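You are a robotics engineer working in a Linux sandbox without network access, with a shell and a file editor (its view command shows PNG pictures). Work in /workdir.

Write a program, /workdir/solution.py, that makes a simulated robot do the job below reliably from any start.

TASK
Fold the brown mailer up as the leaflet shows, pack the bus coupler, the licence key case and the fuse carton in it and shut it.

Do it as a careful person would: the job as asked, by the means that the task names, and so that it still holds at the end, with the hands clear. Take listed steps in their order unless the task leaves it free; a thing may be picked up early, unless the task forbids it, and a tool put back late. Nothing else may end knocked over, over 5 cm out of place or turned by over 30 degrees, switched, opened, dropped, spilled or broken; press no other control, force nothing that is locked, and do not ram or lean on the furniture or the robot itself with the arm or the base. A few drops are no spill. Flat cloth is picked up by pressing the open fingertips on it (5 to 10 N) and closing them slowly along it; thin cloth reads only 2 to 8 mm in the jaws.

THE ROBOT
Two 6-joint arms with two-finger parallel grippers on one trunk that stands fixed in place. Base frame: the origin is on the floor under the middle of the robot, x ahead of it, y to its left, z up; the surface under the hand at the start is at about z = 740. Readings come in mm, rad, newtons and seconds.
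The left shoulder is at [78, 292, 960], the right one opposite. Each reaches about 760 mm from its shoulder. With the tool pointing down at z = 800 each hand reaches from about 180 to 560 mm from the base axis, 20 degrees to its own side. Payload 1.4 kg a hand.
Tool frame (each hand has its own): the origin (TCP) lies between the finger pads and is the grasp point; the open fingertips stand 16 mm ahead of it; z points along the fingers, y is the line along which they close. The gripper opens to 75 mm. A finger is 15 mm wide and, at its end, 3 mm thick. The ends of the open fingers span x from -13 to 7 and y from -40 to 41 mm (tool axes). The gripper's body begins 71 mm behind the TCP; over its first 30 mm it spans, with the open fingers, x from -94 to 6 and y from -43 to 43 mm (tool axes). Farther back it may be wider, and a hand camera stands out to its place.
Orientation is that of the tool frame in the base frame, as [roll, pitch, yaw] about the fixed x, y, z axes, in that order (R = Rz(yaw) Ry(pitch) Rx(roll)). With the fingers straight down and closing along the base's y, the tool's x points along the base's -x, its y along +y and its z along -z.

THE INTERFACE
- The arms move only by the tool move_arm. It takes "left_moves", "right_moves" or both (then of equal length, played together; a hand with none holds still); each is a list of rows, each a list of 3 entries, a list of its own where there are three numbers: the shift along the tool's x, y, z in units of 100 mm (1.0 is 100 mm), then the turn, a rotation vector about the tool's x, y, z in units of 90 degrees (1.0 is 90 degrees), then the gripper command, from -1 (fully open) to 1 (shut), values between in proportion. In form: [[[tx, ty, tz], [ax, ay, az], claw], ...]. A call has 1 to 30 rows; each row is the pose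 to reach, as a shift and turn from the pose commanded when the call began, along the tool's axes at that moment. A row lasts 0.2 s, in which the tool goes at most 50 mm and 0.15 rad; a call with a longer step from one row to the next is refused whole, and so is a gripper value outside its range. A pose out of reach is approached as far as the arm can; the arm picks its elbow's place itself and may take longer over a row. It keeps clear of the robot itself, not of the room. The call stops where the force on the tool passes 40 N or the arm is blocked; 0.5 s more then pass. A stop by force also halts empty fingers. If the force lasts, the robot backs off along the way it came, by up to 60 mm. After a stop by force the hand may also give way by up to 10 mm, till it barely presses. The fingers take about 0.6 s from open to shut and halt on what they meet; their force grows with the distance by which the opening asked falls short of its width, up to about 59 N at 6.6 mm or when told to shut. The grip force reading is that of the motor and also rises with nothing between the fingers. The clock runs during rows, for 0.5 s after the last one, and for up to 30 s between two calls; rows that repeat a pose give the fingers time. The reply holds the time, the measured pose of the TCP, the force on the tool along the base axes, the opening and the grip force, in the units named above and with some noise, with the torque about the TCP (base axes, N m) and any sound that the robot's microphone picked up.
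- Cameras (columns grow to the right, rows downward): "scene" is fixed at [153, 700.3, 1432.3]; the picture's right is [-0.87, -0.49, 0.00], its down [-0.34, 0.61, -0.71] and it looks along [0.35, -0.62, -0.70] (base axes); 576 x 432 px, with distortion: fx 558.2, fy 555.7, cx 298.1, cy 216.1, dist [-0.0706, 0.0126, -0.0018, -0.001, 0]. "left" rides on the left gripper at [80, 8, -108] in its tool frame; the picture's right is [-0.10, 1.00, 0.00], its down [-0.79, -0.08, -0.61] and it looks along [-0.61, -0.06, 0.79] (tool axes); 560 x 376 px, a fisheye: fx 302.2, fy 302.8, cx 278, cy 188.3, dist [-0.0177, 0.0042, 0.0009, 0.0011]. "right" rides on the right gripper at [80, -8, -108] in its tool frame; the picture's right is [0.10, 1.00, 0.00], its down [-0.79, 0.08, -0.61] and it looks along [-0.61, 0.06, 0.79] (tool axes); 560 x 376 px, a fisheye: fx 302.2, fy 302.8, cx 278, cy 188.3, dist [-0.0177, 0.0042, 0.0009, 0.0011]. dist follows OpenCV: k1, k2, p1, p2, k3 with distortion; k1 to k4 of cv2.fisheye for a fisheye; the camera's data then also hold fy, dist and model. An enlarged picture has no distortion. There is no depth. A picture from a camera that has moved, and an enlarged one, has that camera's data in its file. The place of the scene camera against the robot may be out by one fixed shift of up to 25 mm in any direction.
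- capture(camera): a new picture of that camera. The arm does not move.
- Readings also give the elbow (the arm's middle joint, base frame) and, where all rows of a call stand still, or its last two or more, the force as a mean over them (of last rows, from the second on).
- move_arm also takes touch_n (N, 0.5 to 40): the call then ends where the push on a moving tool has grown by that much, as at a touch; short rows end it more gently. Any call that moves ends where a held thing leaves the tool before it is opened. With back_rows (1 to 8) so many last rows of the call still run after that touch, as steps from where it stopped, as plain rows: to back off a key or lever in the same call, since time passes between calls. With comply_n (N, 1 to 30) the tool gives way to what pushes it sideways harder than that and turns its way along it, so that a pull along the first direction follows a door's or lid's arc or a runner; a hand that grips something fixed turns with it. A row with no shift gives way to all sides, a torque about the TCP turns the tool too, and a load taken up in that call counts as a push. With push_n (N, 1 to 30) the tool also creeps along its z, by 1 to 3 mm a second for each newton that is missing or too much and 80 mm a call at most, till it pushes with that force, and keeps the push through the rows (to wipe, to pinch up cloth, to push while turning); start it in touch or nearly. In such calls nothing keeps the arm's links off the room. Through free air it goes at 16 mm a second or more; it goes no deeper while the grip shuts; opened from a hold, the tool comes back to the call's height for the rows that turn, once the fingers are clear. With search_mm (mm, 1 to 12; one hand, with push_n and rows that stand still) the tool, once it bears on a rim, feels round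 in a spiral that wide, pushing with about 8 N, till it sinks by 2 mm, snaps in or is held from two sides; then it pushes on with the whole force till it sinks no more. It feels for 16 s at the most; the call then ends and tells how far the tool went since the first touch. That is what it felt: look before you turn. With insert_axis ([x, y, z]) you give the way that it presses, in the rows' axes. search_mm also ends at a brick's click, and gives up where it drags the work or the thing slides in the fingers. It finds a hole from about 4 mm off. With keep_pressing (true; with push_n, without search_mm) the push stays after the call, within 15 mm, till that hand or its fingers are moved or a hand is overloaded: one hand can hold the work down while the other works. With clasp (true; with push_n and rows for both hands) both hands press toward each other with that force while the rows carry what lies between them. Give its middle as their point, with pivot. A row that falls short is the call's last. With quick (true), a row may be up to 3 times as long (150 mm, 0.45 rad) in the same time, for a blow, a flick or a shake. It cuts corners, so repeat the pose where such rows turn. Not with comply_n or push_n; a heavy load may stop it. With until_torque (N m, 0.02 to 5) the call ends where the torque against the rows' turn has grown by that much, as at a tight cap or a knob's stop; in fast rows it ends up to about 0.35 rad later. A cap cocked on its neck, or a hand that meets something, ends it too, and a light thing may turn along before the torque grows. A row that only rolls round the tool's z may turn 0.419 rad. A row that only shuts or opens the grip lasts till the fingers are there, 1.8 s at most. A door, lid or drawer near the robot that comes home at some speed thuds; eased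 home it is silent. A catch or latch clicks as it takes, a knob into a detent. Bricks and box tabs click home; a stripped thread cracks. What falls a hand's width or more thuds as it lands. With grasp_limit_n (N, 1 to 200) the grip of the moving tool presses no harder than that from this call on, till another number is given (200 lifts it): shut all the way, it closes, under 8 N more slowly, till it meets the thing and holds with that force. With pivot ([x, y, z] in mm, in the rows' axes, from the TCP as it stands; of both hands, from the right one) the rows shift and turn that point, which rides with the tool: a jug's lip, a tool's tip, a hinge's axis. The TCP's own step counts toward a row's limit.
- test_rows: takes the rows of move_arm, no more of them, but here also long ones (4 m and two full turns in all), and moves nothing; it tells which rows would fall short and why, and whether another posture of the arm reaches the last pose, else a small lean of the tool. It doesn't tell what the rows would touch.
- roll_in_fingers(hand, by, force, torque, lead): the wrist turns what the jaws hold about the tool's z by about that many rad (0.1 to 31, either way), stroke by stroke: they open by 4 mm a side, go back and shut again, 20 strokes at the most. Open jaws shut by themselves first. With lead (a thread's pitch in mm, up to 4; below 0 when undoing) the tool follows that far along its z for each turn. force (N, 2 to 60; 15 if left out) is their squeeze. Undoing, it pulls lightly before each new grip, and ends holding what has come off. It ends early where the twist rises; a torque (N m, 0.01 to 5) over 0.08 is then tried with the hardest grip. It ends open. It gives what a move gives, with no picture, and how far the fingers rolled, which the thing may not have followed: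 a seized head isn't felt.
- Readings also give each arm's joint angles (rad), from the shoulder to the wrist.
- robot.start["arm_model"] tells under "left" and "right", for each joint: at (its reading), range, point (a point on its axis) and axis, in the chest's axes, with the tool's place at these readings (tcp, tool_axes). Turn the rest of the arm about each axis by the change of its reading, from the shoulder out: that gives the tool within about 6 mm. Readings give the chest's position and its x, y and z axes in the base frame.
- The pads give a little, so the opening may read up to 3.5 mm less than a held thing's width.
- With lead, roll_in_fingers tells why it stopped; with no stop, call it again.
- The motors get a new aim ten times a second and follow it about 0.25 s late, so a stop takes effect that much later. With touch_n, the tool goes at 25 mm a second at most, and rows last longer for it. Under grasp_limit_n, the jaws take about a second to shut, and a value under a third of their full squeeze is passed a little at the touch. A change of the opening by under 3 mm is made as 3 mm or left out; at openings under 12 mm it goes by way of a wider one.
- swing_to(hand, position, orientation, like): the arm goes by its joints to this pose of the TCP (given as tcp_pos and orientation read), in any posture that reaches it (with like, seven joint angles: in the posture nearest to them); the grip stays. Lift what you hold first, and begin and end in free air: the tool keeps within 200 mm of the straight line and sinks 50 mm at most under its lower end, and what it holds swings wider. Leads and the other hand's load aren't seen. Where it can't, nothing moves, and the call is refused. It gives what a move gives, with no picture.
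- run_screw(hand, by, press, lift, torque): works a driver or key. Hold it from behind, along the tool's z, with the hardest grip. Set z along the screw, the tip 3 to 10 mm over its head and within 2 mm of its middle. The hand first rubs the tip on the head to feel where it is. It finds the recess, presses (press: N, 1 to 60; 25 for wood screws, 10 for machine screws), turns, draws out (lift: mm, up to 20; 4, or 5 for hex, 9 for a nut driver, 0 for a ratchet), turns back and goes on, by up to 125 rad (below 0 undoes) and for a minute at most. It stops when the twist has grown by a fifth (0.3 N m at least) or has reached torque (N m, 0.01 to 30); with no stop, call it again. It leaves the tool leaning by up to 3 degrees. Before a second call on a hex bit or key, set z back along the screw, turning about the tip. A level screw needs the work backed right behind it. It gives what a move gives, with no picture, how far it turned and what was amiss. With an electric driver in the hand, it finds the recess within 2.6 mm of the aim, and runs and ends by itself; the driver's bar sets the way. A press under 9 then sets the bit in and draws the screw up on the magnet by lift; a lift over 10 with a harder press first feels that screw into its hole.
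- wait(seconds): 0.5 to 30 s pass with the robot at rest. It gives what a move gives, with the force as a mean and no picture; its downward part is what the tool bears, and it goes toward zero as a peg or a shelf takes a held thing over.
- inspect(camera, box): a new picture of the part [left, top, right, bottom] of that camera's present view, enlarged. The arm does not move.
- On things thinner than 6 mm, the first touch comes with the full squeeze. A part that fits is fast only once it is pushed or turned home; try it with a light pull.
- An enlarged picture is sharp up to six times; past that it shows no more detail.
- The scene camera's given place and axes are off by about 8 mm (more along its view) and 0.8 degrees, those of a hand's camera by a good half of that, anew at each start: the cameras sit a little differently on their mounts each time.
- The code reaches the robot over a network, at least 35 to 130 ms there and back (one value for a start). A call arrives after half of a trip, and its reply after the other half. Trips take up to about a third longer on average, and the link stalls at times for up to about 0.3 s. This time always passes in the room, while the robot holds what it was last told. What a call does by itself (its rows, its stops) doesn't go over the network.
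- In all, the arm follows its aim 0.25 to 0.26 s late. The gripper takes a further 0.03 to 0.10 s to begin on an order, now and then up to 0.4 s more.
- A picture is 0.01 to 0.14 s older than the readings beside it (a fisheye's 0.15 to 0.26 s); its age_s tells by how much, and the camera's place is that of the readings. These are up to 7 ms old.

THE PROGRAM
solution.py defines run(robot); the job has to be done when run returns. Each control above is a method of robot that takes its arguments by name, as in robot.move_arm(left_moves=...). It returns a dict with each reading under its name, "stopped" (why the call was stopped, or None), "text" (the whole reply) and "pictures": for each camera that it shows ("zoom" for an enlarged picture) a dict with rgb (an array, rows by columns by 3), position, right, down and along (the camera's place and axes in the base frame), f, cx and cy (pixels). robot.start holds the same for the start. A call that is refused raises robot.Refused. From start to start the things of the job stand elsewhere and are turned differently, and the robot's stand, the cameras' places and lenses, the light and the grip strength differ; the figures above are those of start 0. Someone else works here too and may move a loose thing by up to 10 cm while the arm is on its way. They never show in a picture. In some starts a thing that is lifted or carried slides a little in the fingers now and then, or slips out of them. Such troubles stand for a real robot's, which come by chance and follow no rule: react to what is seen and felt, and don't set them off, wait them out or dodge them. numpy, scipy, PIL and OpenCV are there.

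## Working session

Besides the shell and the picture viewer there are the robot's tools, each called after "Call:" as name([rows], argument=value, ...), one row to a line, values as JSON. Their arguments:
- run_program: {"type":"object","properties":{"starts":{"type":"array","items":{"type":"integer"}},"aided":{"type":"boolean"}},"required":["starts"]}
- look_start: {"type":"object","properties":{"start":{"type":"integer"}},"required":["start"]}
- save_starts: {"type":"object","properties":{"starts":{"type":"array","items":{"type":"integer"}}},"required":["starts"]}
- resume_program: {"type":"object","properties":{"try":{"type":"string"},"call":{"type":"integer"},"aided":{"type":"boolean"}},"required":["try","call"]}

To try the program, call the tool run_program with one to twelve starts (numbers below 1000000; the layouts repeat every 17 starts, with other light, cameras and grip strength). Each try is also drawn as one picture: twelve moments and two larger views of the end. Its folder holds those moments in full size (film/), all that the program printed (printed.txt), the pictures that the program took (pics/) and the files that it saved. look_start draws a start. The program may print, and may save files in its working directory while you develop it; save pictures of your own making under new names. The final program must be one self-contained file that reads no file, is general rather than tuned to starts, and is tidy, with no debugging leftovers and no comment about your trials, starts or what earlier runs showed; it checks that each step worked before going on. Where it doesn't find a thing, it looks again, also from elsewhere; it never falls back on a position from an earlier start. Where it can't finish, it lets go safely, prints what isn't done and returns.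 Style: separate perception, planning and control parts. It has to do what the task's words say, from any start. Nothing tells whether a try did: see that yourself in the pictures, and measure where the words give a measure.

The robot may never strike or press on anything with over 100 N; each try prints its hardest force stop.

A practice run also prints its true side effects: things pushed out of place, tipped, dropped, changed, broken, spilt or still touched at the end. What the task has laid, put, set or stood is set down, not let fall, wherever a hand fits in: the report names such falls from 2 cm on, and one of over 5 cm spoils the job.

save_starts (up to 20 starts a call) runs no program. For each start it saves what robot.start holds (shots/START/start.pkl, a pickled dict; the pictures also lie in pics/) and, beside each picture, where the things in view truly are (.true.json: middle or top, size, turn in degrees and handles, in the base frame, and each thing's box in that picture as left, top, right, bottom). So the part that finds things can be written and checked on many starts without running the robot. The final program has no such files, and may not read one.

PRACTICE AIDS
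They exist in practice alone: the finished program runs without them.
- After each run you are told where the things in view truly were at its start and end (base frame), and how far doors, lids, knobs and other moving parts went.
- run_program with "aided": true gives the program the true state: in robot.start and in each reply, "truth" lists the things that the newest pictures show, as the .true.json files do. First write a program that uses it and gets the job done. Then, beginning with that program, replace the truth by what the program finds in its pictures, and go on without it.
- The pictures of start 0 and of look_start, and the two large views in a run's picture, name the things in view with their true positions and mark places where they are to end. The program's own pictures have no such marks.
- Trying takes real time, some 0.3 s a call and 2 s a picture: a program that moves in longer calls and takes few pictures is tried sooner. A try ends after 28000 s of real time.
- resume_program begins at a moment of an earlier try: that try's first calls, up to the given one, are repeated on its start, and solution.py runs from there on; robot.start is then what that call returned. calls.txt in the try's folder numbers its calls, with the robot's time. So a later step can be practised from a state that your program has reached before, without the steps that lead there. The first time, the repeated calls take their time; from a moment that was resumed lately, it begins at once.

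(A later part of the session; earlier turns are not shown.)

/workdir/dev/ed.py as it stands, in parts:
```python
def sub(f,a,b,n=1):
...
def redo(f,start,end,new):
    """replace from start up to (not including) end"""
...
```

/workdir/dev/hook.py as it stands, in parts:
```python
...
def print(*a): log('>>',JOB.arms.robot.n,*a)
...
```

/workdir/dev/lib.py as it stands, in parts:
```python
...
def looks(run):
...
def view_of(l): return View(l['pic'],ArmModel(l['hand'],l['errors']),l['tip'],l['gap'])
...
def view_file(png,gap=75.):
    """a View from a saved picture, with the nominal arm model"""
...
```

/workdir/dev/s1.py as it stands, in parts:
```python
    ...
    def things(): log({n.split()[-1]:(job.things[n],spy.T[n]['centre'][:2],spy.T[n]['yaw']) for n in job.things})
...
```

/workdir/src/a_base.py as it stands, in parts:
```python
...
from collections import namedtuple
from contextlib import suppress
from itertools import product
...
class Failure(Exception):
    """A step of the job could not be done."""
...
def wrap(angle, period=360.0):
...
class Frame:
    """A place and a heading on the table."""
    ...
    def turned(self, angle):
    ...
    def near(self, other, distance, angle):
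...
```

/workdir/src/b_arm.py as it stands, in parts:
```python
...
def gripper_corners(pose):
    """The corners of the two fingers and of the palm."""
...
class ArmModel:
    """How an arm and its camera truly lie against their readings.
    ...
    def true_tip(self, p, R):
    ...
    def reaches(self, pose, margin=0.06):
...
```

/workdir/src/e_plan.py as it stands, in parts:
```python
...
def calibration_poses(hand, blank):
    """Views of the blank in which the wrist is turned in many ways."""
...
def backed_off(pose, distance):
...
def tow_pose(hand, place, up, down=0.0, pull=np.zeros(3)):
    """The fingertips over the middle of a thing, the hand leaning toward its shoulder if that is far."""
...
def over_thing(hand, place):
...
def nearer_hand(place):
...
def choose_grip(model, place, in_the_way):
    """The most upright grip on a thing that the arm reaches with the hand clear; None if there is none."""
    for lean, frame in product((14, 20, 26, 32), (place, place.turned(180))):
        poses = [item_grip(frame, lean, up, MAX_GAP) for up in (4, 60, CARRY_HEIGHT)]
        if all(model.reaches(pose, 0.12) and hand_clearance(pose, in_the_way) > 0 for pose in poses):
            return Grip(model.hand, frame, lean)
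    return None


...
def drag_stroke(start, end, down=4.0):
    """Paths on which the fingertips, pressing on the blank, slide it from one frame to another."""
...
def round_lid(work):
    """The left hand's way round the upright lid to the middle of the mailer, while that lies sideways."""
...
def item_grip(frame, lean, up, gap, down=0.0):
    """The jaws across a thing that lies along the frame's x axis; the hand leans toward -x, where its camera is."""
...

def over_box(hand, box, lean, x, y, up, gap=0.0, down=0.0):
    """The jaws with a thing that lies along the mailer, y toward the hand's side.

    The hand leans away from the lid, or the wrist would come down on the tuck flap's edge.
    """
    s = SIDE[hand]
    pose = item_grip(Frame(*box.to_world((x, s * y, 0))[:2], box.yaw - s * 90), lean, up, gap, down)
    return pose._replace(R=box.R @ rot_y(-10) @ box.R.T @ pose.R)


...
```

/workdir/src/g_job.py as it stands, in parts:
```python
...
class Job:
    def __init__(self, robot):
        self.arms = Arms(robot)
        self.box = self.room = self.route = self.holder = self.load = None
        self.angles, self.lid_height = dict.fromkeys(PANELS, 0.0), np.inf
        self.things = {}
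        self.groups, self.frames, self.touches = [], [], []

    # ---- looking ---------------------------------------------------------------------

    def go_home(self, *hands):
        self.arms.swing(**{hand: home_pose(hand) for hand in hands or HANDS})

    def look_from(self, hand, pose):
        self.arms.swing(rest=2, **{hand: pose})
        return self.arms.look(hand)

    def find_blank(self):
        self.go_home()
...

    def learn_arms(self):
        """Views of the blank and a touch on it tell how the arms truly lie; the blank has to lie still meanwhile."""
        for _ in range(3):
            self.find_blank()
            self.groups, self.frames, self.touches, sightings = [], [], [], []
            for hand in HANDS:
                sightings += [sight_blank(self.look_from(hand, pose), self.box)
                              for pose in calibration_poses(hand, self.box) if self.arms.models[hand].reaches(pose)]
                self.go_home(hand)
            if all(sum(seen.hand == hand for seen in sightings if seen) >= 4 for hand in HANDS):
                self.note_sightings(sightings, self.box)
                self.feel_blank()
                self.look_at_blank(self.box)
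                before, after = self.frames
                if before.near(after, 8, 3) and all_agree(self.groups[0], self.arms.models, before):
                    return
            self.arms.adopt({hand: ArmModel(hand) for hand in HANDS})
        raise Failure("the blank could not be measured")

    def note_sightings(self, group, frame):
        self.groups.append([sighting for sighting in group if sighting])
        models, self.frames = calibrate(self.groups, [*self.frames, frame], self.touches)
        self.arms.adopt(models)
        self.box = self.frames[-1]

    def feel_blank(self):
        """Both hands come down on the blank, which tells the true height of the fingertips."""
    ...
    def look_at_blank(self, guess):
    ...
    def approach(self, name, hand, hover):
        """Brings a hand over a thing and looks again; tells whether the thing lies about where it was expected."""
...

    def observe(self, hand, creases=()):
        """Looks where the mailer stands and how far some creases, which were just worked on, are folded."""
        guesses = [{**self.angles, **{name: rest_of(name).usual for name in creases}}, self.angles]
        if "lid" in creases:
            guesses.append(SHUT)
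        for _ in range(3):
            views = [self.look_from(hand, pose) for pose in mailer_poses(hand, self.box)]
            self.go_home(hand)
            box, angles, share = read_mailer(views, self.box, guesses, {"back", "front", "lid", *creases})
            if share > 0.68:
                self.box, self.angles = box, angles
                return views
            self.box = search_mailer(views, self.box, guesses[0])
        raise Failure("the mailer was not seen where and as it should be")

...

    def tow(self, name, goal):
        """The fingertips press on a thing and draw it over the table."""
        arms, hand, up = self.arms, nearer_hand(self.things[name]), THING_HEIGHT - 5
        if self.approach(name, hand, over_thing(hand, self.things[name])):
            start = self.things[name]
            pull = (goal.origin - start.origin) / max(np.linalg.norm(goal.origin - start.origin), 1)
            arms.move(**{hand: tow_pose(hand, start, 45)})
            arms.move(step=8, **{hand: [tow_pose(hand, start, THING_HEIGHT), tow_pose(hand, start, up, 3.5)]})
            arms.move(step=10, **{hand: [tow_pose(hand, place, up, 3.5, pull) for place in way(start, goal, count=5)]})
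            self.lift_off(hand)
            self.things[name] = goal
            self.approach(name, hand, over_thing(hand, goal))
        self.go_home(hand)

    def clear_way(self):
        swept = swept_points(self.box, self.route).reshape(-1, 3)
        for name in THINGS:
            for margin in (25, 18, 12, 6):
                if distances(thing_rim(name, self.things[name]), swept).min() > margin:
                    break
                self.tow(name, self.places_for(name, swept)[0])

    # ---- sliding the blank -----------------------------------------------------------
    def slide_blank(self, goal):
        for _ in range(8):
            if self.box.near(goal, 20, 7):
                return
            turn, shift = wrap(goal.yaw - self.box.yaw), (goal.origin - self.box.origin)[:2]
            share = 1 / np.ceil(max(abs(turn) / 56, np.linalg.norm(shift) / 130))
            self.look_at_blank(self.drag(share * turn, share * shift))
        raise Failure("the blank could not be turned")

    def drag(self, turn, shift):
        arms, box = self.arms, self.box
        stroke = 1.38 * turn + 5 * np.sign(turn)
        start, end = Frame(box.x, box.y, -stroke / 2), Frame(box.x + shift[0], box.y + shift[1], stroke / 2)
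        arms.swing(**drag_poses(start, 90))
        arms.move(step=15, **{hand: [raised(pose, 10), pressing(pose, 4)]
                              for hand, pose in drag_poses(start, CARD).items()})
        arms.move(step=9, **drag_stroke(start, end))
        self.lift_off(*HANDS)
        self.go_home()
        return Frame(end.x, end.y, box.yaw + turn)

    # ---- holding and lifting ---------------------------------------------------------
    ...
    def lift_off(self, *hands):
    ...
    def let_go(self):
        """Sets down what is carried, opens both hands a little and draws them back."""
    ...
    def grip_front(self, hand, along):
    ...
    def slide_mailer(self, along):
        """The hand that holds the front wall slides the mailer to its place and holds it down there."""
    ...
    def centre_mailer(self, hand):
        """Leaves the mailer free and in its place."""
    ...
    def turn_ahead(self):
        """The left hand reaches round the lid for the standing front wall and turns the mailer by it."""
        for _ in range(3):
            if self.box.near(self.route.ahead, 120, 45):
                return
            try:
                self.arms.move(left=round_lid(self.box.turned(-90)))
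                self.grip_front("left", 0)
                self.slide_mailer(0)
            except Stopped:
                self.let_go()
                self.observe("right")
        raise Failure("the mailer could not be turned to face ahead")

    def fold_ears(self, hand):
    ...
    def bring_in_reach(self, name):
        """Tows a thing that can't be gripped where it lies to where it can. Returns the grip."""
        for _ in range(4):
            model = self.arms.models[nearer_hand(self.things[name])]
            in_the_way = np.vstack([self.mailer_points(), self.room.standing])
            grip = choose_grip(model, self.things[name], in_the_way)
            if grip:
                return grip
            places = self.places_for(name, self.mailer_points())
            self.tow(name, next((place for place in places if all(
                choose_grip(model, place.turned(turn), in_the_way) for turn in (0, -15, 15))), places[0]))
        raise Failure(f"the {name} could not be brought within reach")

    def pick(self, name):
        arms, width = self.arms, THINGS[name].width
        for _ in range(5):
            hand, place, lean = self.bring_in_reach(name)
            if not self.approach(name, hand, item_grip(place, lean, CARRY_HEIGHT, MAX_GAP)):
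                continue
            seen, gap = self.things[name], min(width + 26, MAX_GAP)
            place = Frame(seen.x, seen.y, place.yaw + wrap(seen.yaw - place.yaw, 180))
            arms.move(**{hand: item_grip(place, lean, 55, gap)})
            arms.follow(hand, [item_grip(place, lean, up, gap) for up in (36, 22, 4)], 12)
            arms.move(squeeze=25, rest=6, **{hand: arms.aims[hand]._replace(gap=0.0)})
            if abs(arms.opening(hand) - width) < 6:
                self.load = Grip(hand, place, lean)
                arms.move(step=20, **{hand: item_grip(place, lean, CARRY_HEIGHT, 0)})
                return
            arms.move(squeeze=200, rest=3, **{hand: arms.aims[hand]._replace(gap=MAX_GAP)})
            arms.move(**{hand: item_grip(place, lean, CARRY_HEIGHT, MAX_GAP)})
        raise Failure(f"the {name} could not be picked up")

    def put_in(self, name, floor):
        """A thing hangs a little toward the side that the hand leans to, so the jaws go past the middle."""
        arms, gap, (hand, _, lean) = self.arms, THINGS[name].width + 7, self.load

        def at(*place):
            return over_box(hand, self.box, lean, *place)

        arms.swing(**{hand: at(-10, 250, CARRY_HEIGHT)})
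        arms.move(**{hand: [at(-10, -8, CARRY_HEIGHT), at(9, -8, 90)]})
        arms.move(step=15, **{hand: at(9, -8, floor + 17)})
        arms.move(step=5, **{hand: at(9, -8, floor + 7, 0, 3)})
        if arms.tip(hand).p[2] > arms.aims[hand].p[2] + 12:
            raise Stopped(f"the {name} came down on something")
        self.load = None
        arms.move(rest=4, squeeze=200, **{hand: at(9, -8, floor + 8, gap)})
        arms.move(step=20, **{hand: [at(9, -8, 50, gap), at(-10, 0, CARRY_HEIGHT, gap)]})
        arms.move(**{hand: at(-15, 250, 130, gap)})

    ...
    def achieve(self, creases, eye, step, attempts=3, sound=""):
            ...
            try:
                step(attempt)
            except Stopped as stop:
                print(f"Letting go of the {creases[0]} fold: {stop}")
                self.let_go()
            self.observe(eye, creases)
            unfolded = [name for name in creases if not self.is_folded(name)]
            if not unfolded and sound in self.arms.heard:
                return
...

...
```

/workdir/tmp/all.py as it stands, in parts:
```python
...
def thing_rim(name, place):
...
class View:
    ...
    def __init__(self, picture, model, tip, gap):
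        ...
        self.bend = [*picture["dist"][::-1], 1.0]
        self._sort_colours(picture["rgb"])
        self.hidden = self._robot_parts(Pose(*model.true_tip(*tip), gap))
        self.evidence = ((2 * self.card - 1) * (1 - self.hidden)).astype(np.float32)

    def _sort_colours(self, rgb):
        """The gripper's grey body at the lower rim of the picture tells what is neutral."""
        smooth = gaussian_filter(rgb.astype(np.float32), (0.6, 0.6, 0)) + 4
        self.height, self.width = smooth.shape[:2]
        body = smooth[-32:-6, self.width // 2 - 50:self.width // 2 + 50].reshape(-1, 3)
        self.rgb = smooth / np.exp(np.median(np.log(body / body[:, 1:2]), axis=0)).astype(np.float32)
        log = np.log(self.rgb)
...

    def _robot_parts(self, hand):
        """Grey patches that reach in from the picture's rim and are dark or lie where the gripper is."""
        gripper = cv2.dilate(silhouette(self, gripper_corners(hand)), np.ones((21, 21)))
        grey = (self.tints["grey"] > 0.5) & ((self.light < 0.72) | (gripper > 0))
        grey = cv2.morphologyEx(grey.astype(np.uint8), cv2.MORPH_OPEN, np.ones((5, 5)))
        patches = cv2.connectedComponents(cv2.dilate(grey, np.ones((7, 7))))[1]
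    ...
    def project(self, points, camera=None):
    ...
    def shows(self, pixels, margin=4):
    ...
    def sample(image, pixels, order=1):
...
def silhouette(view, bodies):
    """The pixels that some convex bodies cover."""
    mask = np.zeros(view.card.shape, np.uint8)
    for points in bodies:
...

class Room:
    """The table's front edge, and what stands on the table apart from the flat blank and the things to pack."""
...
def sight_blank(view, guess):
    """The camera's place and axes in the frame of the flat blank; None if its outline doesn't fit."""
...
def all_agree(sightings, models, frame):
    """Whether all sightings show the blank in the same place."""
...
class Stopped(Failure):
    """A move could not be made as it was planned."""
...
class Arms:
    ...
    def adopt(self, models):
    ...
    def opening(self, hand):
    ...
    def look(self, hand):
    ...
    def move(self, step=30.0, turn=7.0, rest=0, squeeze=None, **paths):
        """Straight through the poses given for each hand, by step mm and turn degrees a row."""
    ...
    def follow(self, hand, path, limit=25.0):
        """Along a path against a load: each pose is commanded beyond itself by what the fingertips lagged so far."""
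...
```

View /workdir/tmp/a.png

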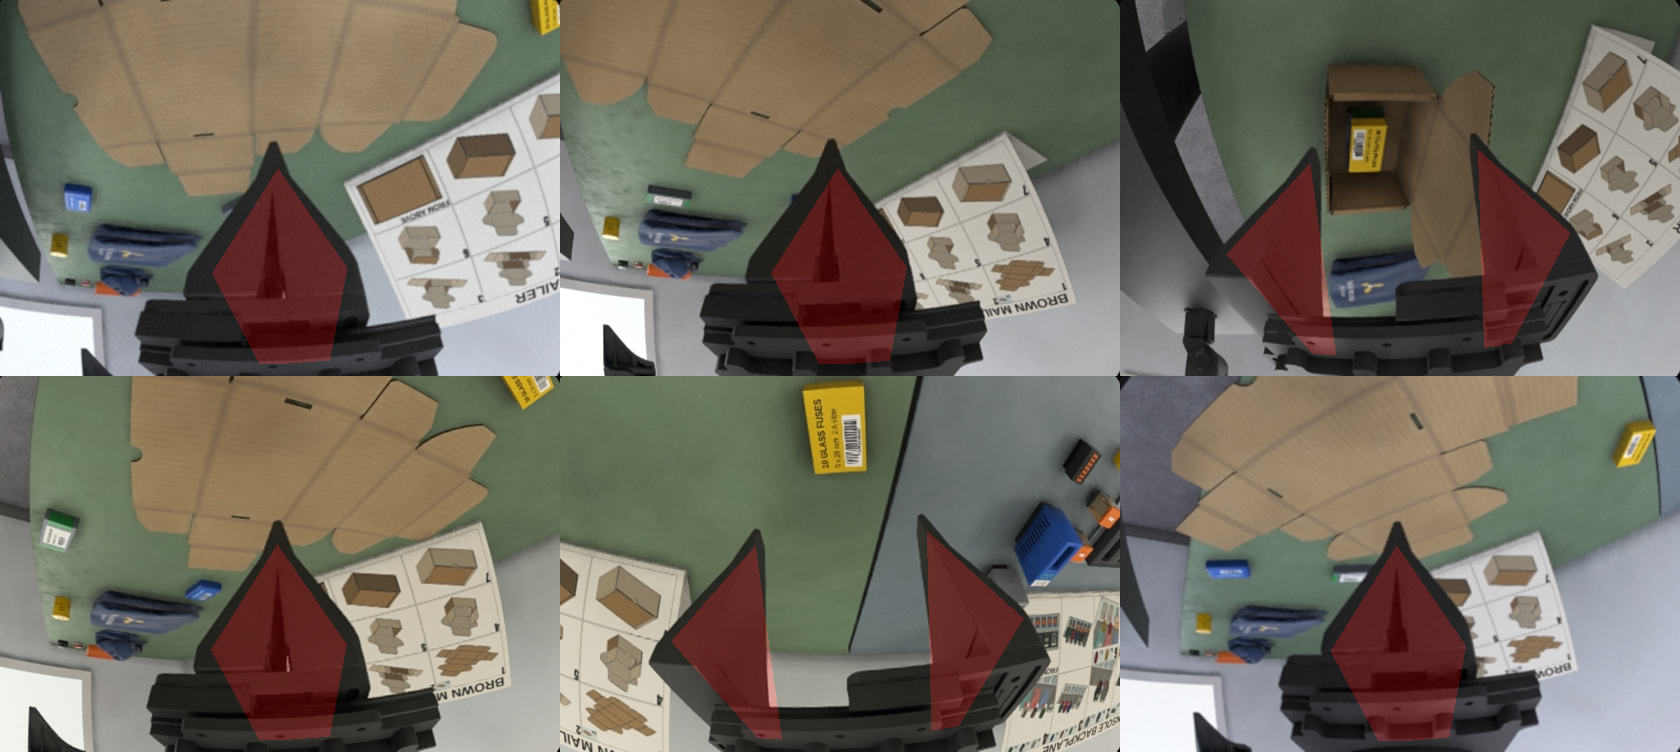

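```bash
cd /workdir/dev; cat > t22.py <<'E'
import glob,cv2,numpy as np
from scipy.ndimage import gaussian_filter
np.set_printoptions(precision=3,suppress=True)
f=lambda b:np.median(np.log(b/b[:,1:2]),axis=0)[::2]
def var(sm):
    out=[f(sm[-32:-6,230:330].reshape(-1,3))]
    for r,w,q in ((62,110,60),(55,120,50),(62,130,75)):
        b=sm[-r:-6,280-w:280+w].reshape(-1,3); g=b.sum(1); out.append(f(b[g<np.percentile(g,q)]))
    return out
W=[]
for d in sorted(glob.glob('/workdir/runs/087_*')+glob.glob('/workdir/runs/086_*')):
    for h in ('left','right'):
        E=np.array([var(gaussian_filter(cv2.imread(p)[...,::-1].astype(np.float32),(.6,.6,0))+4) for p in sorted(glob.glob(d+'/pics/*_%s.png'%h))[1:]])
        m=np.median(E,0); W.append((abs(E-m).max((0,2)),m-m[0]))
        print(d[-8:],h[0],W[-1][0],(m[1:]-m[0]).ravel())
print(np.mean([w[0] for w in W],0),np.max([w[0] for w in W],0),np.median([w[1] for w in W],0))
E
timeout 570 python3 t22.py
```

```text
_start51 l [0.028 0.036 0.036 0.035] [-0.008 -0.005 -0.009 -0.003 -0.006 -0.003]
_start51 r [0.013 0.026 0.025 0.027] [ 0.003 -0.007  0.002 -0.006  0.005 -0.01 ]
_start52 l [0.041 0.034 0.035 0.035] [ 0.002 -0.001  0.001 -0.001  0.002  0.002]
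_start52 r [0.012 0.028 0.029 0.025] [-0.001 -0.004 -0.001 -0.002 -0.001 -0.004]
_start53 l [0.013 0.033 0.033 0.025] [-0.003 -0.001 -0.002 -0.    -0.001 -0.001]
_start53 r [0.02  0.05  0.053 0.035] [-0.003  0.001 -0.003  0.002 -0.003  0.001]
_start54 l [0.026 0.028 0.028 0.023] [-0.001 -0.002 -0.001 -0.003 -0.001 -0.002]
_start54 r [0.03  0.029 0.032 0.024] [-0.002 -0.003 -0.002 -0.001 -0.002 -0.005]
_start55 l [0.033 0.035 0.037 0.025] [-0.003  0.001 -0.004  0.002 -0.002  0.   ]
_start55 r [0.041 0.03  0.03  0.031] [-0.     0.006 -0.     0.007 -0.     0.005]
_start56 l [0.041 0.044 0.043 0.044] [-0.009 -0.006 -0.009 -0.004 -0.005 -0.006]
_start56 r [0.072 0.067 0.062 0.073] [ 0.005 -0.004  0.007 -0.005  0.006 -0.002]
_start57 l [0.012 0.02  0.017 0.019] [-0.001 -0.    -0.001  0.    -0.001 -0.002]
_start57 r [0.007 0.019 0.015 0.022] [-0.001 -0.006  0.001 -0.    -0.001 -0.009]
_start60 l [0.008 0.034 0.034 0.027] [-0.007 -0.003 -0.008  0.003 -0.005 -0.003]
_start60 r [0.023 0.016 0.016 0.016] [ 0.001 -0.     0.002 -0.     0.001 -0.001]
_start61 l [0.007 0.038 0.032 0.035] [-0.006 -0.001 -0.005  0.001 -0.005  0.   ]
_start61 r [0.013 0.017 0.015 0.016] [-0.003  0.    -0.003  0.001 -0.003 -0.001]
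_start65 l [0.063 0.073 0.069 0.068] [-0.002  0.003 -0.001  0.003 -0.002  0.003]
_start65 r [0.031 0.038 0.033 0.047] [-0.    -0.009 -0.001 -0.002 -0.    -0.019]
_start66 l [0.009 0.03  0.031 0.023] [ 0.003 -0.006  0.004 -0.007  0.002 -0.004]
_start66 r [0.064 0.076 0.081 0.058] [-0.    -0.003 -0.    -0.004  0.001 -0.002]
_start67 l [0.048 0.059 0.055 0.054] [-0.005  0.004 -0.004  0.004 -0.004  0.004]
_start67 r [0.052 0.046 0.044 0.045] [-0.     0.002  0.     0.004 -0.     0.002]
start100 l [0.013 0.017 0.015 0.014] [ 0.003 -0.006  0.004 -0.006  0.003 -0.004]
start100 r [0.016 0.029 0.03  0.028] [-0.008  0.006 -0.008  0.005 -0.009  0.006]
start101 l [0.01  0.019 0.02  0.015] [-0.004 -0.003 -0.002 -0.003 -0.003 -0.003]
start101 r [0.013 0.039 0.036 0.026] [-0.004 -0.002 -0.004 -0.    -0.005 -0.002]
start102 l [0.022 0.032 0.032 0.032] [-0.003 -0.011 -0.002 -0.009 -0.004 -0.008]
start102 r [0.03  0.035 0.034 0.034] [-0.    -0.006  0.001 -0.006  0.002 -0.007]
start103 l [0.022 0.042 0.043 0.038] [-0.004 -0.006 -0.003 -0.004 -0.003 -0.003]
start103 r [0.013 0.024 0.022 0.025] [ 0.002 -0.004  0.002 -0.002  0.002 -0.006]
start104 l [0.025 0.045 0.04  0.039] [-0.004 -0.001 -0.002 -0.    -0.003  0.001]
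start104 r [0.03  0.036 0.031 0.038] [ 0.001 -0.007 -0.    -0.003  0.002 -0.01 ]
start105 l [0.011 0.023 0.021 0.017] [-0.002 -0.003 -0.001 -0.004 -0.002 -0.001]
start105 r [0.038 0.038 0.037 0.039] [-0.004 -0.    -0.004  0.001 -0.001  0.001]
start106 l [0.015 0.034 0.032 0.031] [-0.003 -0.001 -0.002  0.001 -0.002 -0.002]
start106 r [0.162 0.052 0.027 0.05 ] [ 0.01  -0.022  0.013 -0.022  0.009 -0.021]
start107 l [0.032 0.04  0.039 0.034] [-0.002 -0.006 -0.002 -0.006 -0.    -0.004]
start107 r [0.021 0.026 0.026 0.024] [-0.001 -0.002 -0.002 -0.002 -0.001 -0.003]
start108 l [0.06  0.061 0.063 0.052] [ 0.002 -0.001  0.003 -0.001  0.002  0.001]
start108 r [0.036 0.04  0.037 0.037] [-0.005 -0.003 -0.003 -0.001 -0.004 -0.005]
start109 l [0.004 0.022 0.02  0.017] [-0.001  0.002 -0.001  0.003 -0.001  0.001]
start109 r [0.019 0.02  0.02  0.018] [-0.001  0.002 -0.001  0.003 -0.001  0.001]
start110 l [0.009 0.028 0.025 0.027] [-0.004  0.    -0.002 -0.001 -0.003 -0.   ]
start110 r [0.018 0.033 0.034 0.027] [-0.008  0.001 -0.009  0.004 -0.006  0.001]
start111 l [0.011 0.032 0.032 0.028] [-0.007 -0.004 -0.007 -0.002 -0.007 -0.002]
start111 r [0.013 0.013 0.013 0.013] [-0.002 -0.003 -0.003 -0.002 -0.002 -0.002]
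[0.028 0.035 0.034 0.032] [0.162 0.076 0.081 0.073] [[ 0.     0.   ]
 [-0.002 -0.002]
 [-0.002 -0.001]
 [-0.001 -0.002]]
```

```bash
cd /workdir/dev; cat > t21.py <<'E'
import sys
exec(open('/workdir/dev/lib.py').read())
np.set_printoptions(precision=3)
f=lambda b:np.median(np.log(b/b[:,1:2]),axis=0)[::2]
def est(v,rgb,pose):
    sm=gaussian_filter(rgb.astype(np.float32),(.6,.6,0))+4
    out=[f(sm[-32:-6,230:330].reshape(-1,3))]
    m=silhouette(v,gripper_corners(pose))>0
    for top in (0,260,300):
        b=sm[top:-4][m[top:-4]]; g=b.sum(1); out.append(f(b[g<np.percentile(g,80)]))
    return out,m
W=[]
for d in sorted(glob.glob('/workdir/runs/08[16]_*')):
    LK=looks(d[14:])[::3]
    for h in HANDS:
        E=np.array([est(view_of(l),l['pic']['rgb'],Pose(*ArmModel(h,l['errors']).true_tip(*l['tip']),l['gap']))[0] for l in LK if l['hand']==h])
        m=np.median(E,0); W.append((abs(E-m).max((0,2)),m-m[0]))
print(np.mean([w[0] for w in W],0),np.max([w[0] for w in W],0),np.median([w[1] for w in W],0),np.std([w[1] for w in W],0))
ims=[]
for p in ('074_right','091_right','062_right','065_right'):
    p='/workdir/runs/087_start106/pics/%s.png'%p; v=view_file(p); rgb=cv2.imread(p)[...,::-1]; e,m=est(v,rgb,Pose(*v.tip,75.)); print(np.array(e).ravel()); ims.append(np.where(m[...,None],np.clip(rgb+(60,0,0),0,255),rgb))
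cv2.imwrite('/workdir/tmp/a.png',np.hstack(ims[1:])[...,::-1].astype(np.uint8))
E
timeout 570 python3 t21.py
```

```text
[0.022 0.026 0.024 0.023] [0.075 0.068 0.069 0.068] [[ 0.     0.   ]
 [-0.002 -0.009]
 [-0.002 -0.004]
 [-0.001 -0.002]] [[0.    0.   ]
 [0.004 0.006]
 [0.004 0.005]
 [0.004 0.005]]
[-0.114 -0.165  0.006 -0.076  0.007 -0.076  0.001 -0.069]
[-0.115 -0.165  0.006 -0.078  0.007 -0.078  0.001 -0.069]Traceback (most recent call last):
  File "/workdir/dev/t21.py", line 21, in <module>
    p='/workdir/runs/087_start106/pics/%s.png'%p; v=view_file(p); rgb=cv2.imread(p)[...,::-1]; e,m=est(v,rgb,Pose(*v.tip,75.)); print(np.array(e).ravel()); ims.append(np.where(m[...,None],np.clip(rgb+(60,0,0),0,255),rgb))
                                                    ~~~~~~~~~^^^
  File "<string>", line 14, in view_file
FileNotFoundError: [Errno 2] No such file or directory: '/workdir/runs/087_start106/pics/062_right.json'
```

View /workdir/tmp/a.png

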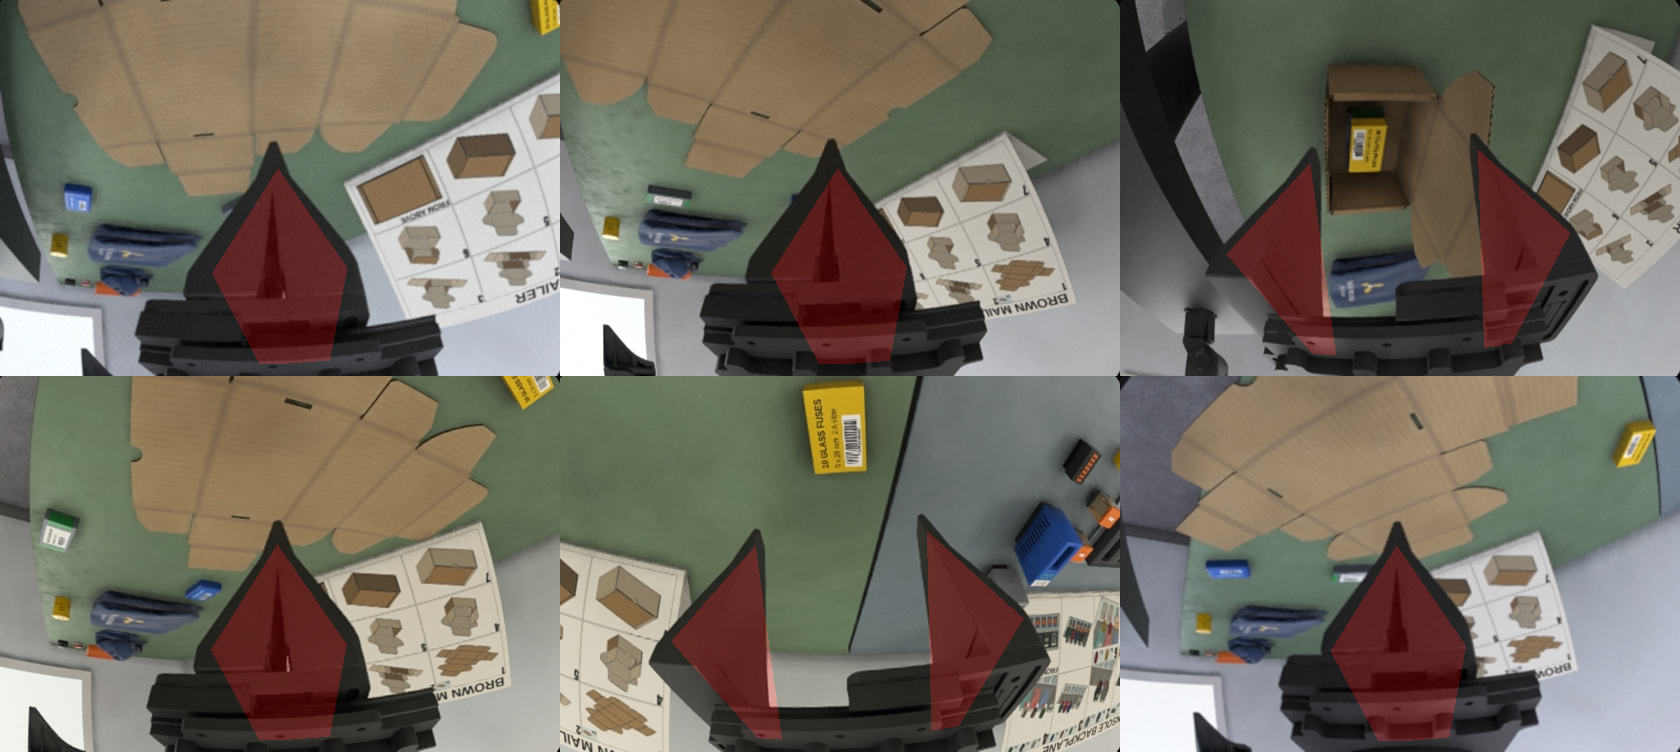

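```bash
cd /workdir/dev; python3 - <<'E'
from ed import *
sub('a','from contextlib import suppress','from contextlib import contextmanager, suppress',1)
sub('d','''        self._sort_colours(picture["rgb"])
        self.hidden = self._robot_parts(Pose(*model.true_tip(*tip), gap))
''','''        self.height, self.width = picture["rgb"].shape[:2]
        gripper = silhouette(self, gripper_corners(Pose(*model.true_tip(*tip), gap)))
        self._sort_colours(picture["rgb"], gripper)
        self.hidden = self._robot_parts(gripper)
''',1)
sub('d','''    def _sort_colours(self, rgb):
        """The gripper's grey body at the lower rim of the picture tells what is neutral."""
        smooth = gaussian_filter(rgb.astype(np.float32), (0.6, 0.6, 0)) + 4
        self.height, self.width = smooth.shape[:2]
        body = smooth[-32:-6, self.width // 2 - 50:self.width // 2 + 50].reshape(-1, 3)
''','''    def _sort_colours(self, rgb, gripper):
        """The gripper's dark grey body in the lower part of the picture tells what is neutral."""
        smooth = gaussian_filter(rgb.astype(np.float32), (0.6, 0.6, 0)) + 4
        body = smooth[-100:-4][gripper[-100:-4] > 0]
        body = body[body.sum(axis=1) <= np.percentile(body.sum(axis=1), 80)]
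''',1)
sub('d','''    def _robot_parts(self, hand):''','''    def _robot_parts(self, gripper):''',1)
sub('d','''        gripper = cv2.dilate(silhouette(self, gripper_corners(hand)), np.ones((21, 21)))
        grey = (self.tints["grey"] > 0.5) & ((self.light < 0.72) | (gripper > 0))
''','''        grey = (self.tints["grey"] > 0.5) & ((self.light < 0.72) | (cv2.dilate(gripper, np.ones((21, 21))) > 0))
''',1)
sub('d','mask = np.zeros(view.card.shape, np.uint8)','mask = np.zeros((view.height, view.width), np.uint8)',1)
sub('d','''class Room:''','''def bare_share(name, view, place):
    """The share of a thing's top where the picture shows bare table instead."""
    pixels = view.project(place.origin + 0.8 * (thing_rim(name, place) - place.origin) + vec(0, 0, THING_HEIGHT))
    shown = view.shows(pixels) & (view.sample(view.hidden, pixels, 0) == 0)
    return view.sample(view.table, pixels)[shown].sum() / max(shown.sum(), 1)


class Room:''',1)
sub('e','''        poses = [item_grip(frame, lean, up, MAX_GAP) for up in (4, 60, CARRY_HEIGHT)]
''','''        poses = [before_grip(frame, lean), *(item_grip(frame, lean, up, MAX_GAP) for up in (4, 60, CARRY_HEIGHT))]
''',1)
sub('e','''def over_box(hand''','''def before_grip(frame, lean):
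    """The pose from which the camera sees a thing whole before it is gripped."""
    return backed_off(item_grip(frame, lean, 35, MAX_GAP), 75)


def over_box(hand''',1)

sub('g','''    # ---- looking ---------------------------------------------------------------------

''','''    @contextmanager
    def guarded(self, work):
        """Where a move is stopped, the hands let go and the job goes on after the block."""
        try:
            yield
        except Stopped as stop:
            print(f"Letting go while {work}: {stop}")
            self.let_go()

    # ---- looking ---------------------------------------------------------------------

''',1)
redo('g','    def learn_arms(self):','    def note_sightings','''    def learn_arms(self):
        for _ in range(3):
            with self.guarded("measuring the blank"):
                if self.measure_arms():
                    return
            self.arms.adopt({hand: ArmModel(hand) for hand in HANDS})
        raise Failure("the blank could not be measured")

    def measure_arms(self):
        """Views of the blank and a touch on it tell how the arms truly lie; tells whether the blank lay still."""
        self.find_blank()
        self.groups, self.frames, self.touches, sightings = [], [], [], []
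        for hand in HANDS:
            sightings += [sight_blank(self.look_from(hand, pose), self.box)
                          for pose in calibration_poses(hand, self.box) if self.arms.models[hand].reaches(pose)]
            self.go_home(hand)
        if any(sum(seen.hand == hand for seen in sightings if seen) < 4 for hand in HANDS):
            return False
        self.note_sightings(sightings, self.box)
        self.feel_blank()
        self.look_at_blank(self.box)
        before, after = self.frames
        return before.near(after, 8, 3) and all_agree(self.groups[0], self.arms.models, before)

''')
sub('g','''    def observe(self, hand, creases=()):''','''    def make_sure_of(self, name, hand):
        """A look from close by, whether a thing still lies where it was seen."""
        if bare_share(name, self.arms.look(hand), self.things[name]) > 0.18:
            raise Stopped(f"the {name} no longer lies where it was seen")

    def observe(self, hand, creases=()):''',1)
redo('g','    def tow(self, name, goal):','    def clear_way','''    def tow(self, name, goal):
        hand = nearer_hand(self.things[name])
        if self.approach(name, hand, over_thing(hand, self.things[name])):
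            with self.guarded(f"towing the {name}"):
                self.draw_thing(name, hand, goal)
            self.approach(name, hand, over_thing(hand, self.things[name]))
        self.go_home(hand)

    def draw_thing(self, name, hand, goal):
        """The fingertips press on a thing and draw it over the table."""
        arms, start, up = self.arms, self.things[name], THING_HEIGHT - 5
        pull = (goal.origin - start.origin) / max(np.linalg.norm(goal.origin - start.origin), 1)
        arms.move(**{hand: tow_pose(hand, start, 45)})
        self.make_sure_of(name, hand)
        arms.move(step=8, **{hand: [tow_pose(hand, start, THING_HEIGHT), tow_pose(hand, start, up, 3.5)]})
        if arms.tip(hand).p[2] < TABLE_Z + up + 1:
            raise Stopped("the fingertips came down beside it")
        arms.move(step=10, **{hand: [tow_pose(hand, place, up, 3.5, pull) for place in way(start, goal, count=5)]})
        self.things[name] = goal
        self.lift_off(hand)

''')
sub('g','''            self.look_at_blank(self.drag(share * turn, share * shift))
''','''            with self.guarded("sliding the blank"):
                self.drag(share * turn, share * shift)
            self.look_at_blank(self.box)
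            if not self.groups[-1]:
                self.observe("right")
''',1)
sub('g','''        arms.move(step=9, **drag_stroke(start, end))
        self.lift_off(*HANDS)
        self.go_home()
        return Frame(end.x, end.y, box.yaw + turn)
''','''        arms.move(step=9, **drag_stroke(start, end))
        self.box = Frame(end.x, end.y, box.yaw + turn)
        self.lift_off(*HANDS)
        self.go_home()
''',1)
sub('g','''            try:
                self.arms.move(left=round_lid(self.box.turned(-90)))
                self.grip_front("left", 0)
                self.slide_mailer(0)
            except Stopped:
                self.let_go()
                self.observe("right")
''','''            with self.guarded("turning the mailer"):
                self.arms.move(left=round_lid(self.box.turned(-90)))
                self.grip_front("left", 0)
                self.slide_mailer(0)
            if self.holder is None:
                self.observe("right")
''',1)
redo('g','    def pick(self, name):','    def put_in','''    def pick(self, name):
        for _ in range(4):
            hand, place, lean = self.bring_in_reach(name)
            if self.approach(name, hand, before_grip(place, lean)):
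                seen = self.things[name]
                self.take(name, Grip(hand, Frame(seen.x, seen.y, place.yaw + wrap(seen.yaw - place.yaw, 180)), lean))
                return
            self.go_home(hand)
        raise Failure(f"the {name} could not be picked up")

    def take(self, name, grip):
        arms, width, (hand, place, lean) = self.arms, THINGS[name].width, grip
        gap = min(width + 26, MAX_GAP)
        arms.move(**{hand: item_grip(place, lean, 55, gap)})
        self.make_sure_of(name, hand)
        arms.follow(hand, [item_grip(place, lean, up, gap) for up in (36, 22, 4)], 12)
        self.make_sure_of(name, hand)
        arms.move(squeeze=25, rest=6, **{hand: arms.aims[hand]._replace(gap=0.0)})
        if abs(arms.opening(hand) - width) > 6:
            raise Stopped("the jaws did not close on its sides")
        self.load = grip
        arms.move(step=20, **{hand: item_grip(place, lean, CARRY_HEIGHT, 0)})

''')
sub('g','''        for _ in range(4):
            hand = nearer_hand(self.things[name])
            try:
                self.centre_mailer(OTHER[hand])
                self.pick(name)
                self.put_in(name, floor)
            except Stopped as stop:
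                print(f"Starting with the {name} again: {stop}")
                self.let_go()
''','''        for _ in range(6):
            hand = nearer_hand(self.things[name])
            with self.guarded(f"packing the {name}"):
                self.centre_mailer(OTHER[hand])
                self.pick(name)
                self.put_in(name, floor)
''',1)
sub('g','''            try:
                step(attempt)
            except Stopped as stop:
                print(f"Letting go of the {creases[0]} fold: {stop}")
                self.let_go()
''','''            with self.guarded(f"folding the {creases[0]}"):
                step(attempt)
''',1)
E
cat ed.py; grep -n "def let_go" -A18 ../src/g_job.py; grep -n "def turn_ahead" -A14 ../src/g_job.py
```

```text
def sub(f,a,b,n=1):
    f='/workdir/src/'+{'a':'a_base','b':'b_arm','c':'c_mailer','d':'d_vision','e':'e_plan','f':'f_control','g':'g_job','h':'h_main'}[f]+'.py' if len(f)==1 else f
    s=open(f).read(); assert s.count(a)>=1,(f,a); assert n==0 or s.count(a)==n,(f,a,s.count(a)); open(f,'w').write(s.replace(a,b))
def redo(f,start,end,new):
    """replace from start up to (not including) end"""
    f='/workdir/src/'+{'a':'a_base','b':'b_arm','c':'c_mailer','d':'d_vision','e':'e_plan','f':'f_control','g':'g_job','h':'h_main'}[f]+'.py' if len(f)==1 else f
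    s=open(f).read(); assert s.count(start)==1,(start,s.count(start)); a=s.index(start); b=s.index(end,a+1) if end else len(s); open(f,'w').write(s[:a]+new+s[b:])
232:    def let_go(self):
233-        """Sets down what is carried, opens both hands a little and draws them back."""
234-        load, self.holder, self.load = self.load, None, None
235-        if load and self.arms.opening(load.hand) > 30:
236-            with suppress(Stopped):
237-                self.put_back(load)
238-        for hand in HANDS:
239-            tip = self.arms.tip(hand)
240-            tip = tip._replace(gap=MAX_GAP if tip.p[2] > TABLE_Z + WALL + 15 else min(tip.gap + 20, MAX_GAP))
241-            with suppress(Stopped):
242-                self.arms.move(step=10, rest=3, squeeze=200, **{hand: tip})
243-            with suppress(Stopped):
244-                self.arms.move(step=20, **{hand: [backed_off(tip, 45), raised(backed_off(tip, 70), 60)]})
245-            with suppress(Stopped):
246-                self.go_home(hand)
247-
248-    def catch_edge(self, flap):
249-        """Presses one corner of the fingertips against the edge of a flat flap.
250-
376:    def turn_ahead(self):
377-        """The left hand reaches round the lid for the standing front wall and turns the mailer by it."""
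378-        for _ in range(3):
379-            if self.box.near(self.route.ahead, 120, 45):
380-                return
381-            with self.guarded("turning the mailer"):
382-                self.arms.move(left=round_lid(self.box.turned(-90)))
383-                self.grip_front("left", 0)
384-                self.slide_mailer(0)
385-            if self.holder is None:
386-                self.observe("right")
387-        raise Failure("the mailer could not be turned to face ahead")
388-
389-    def fold_ears(self, hand):
390-        self.hold_front(OTHER[hand])
```

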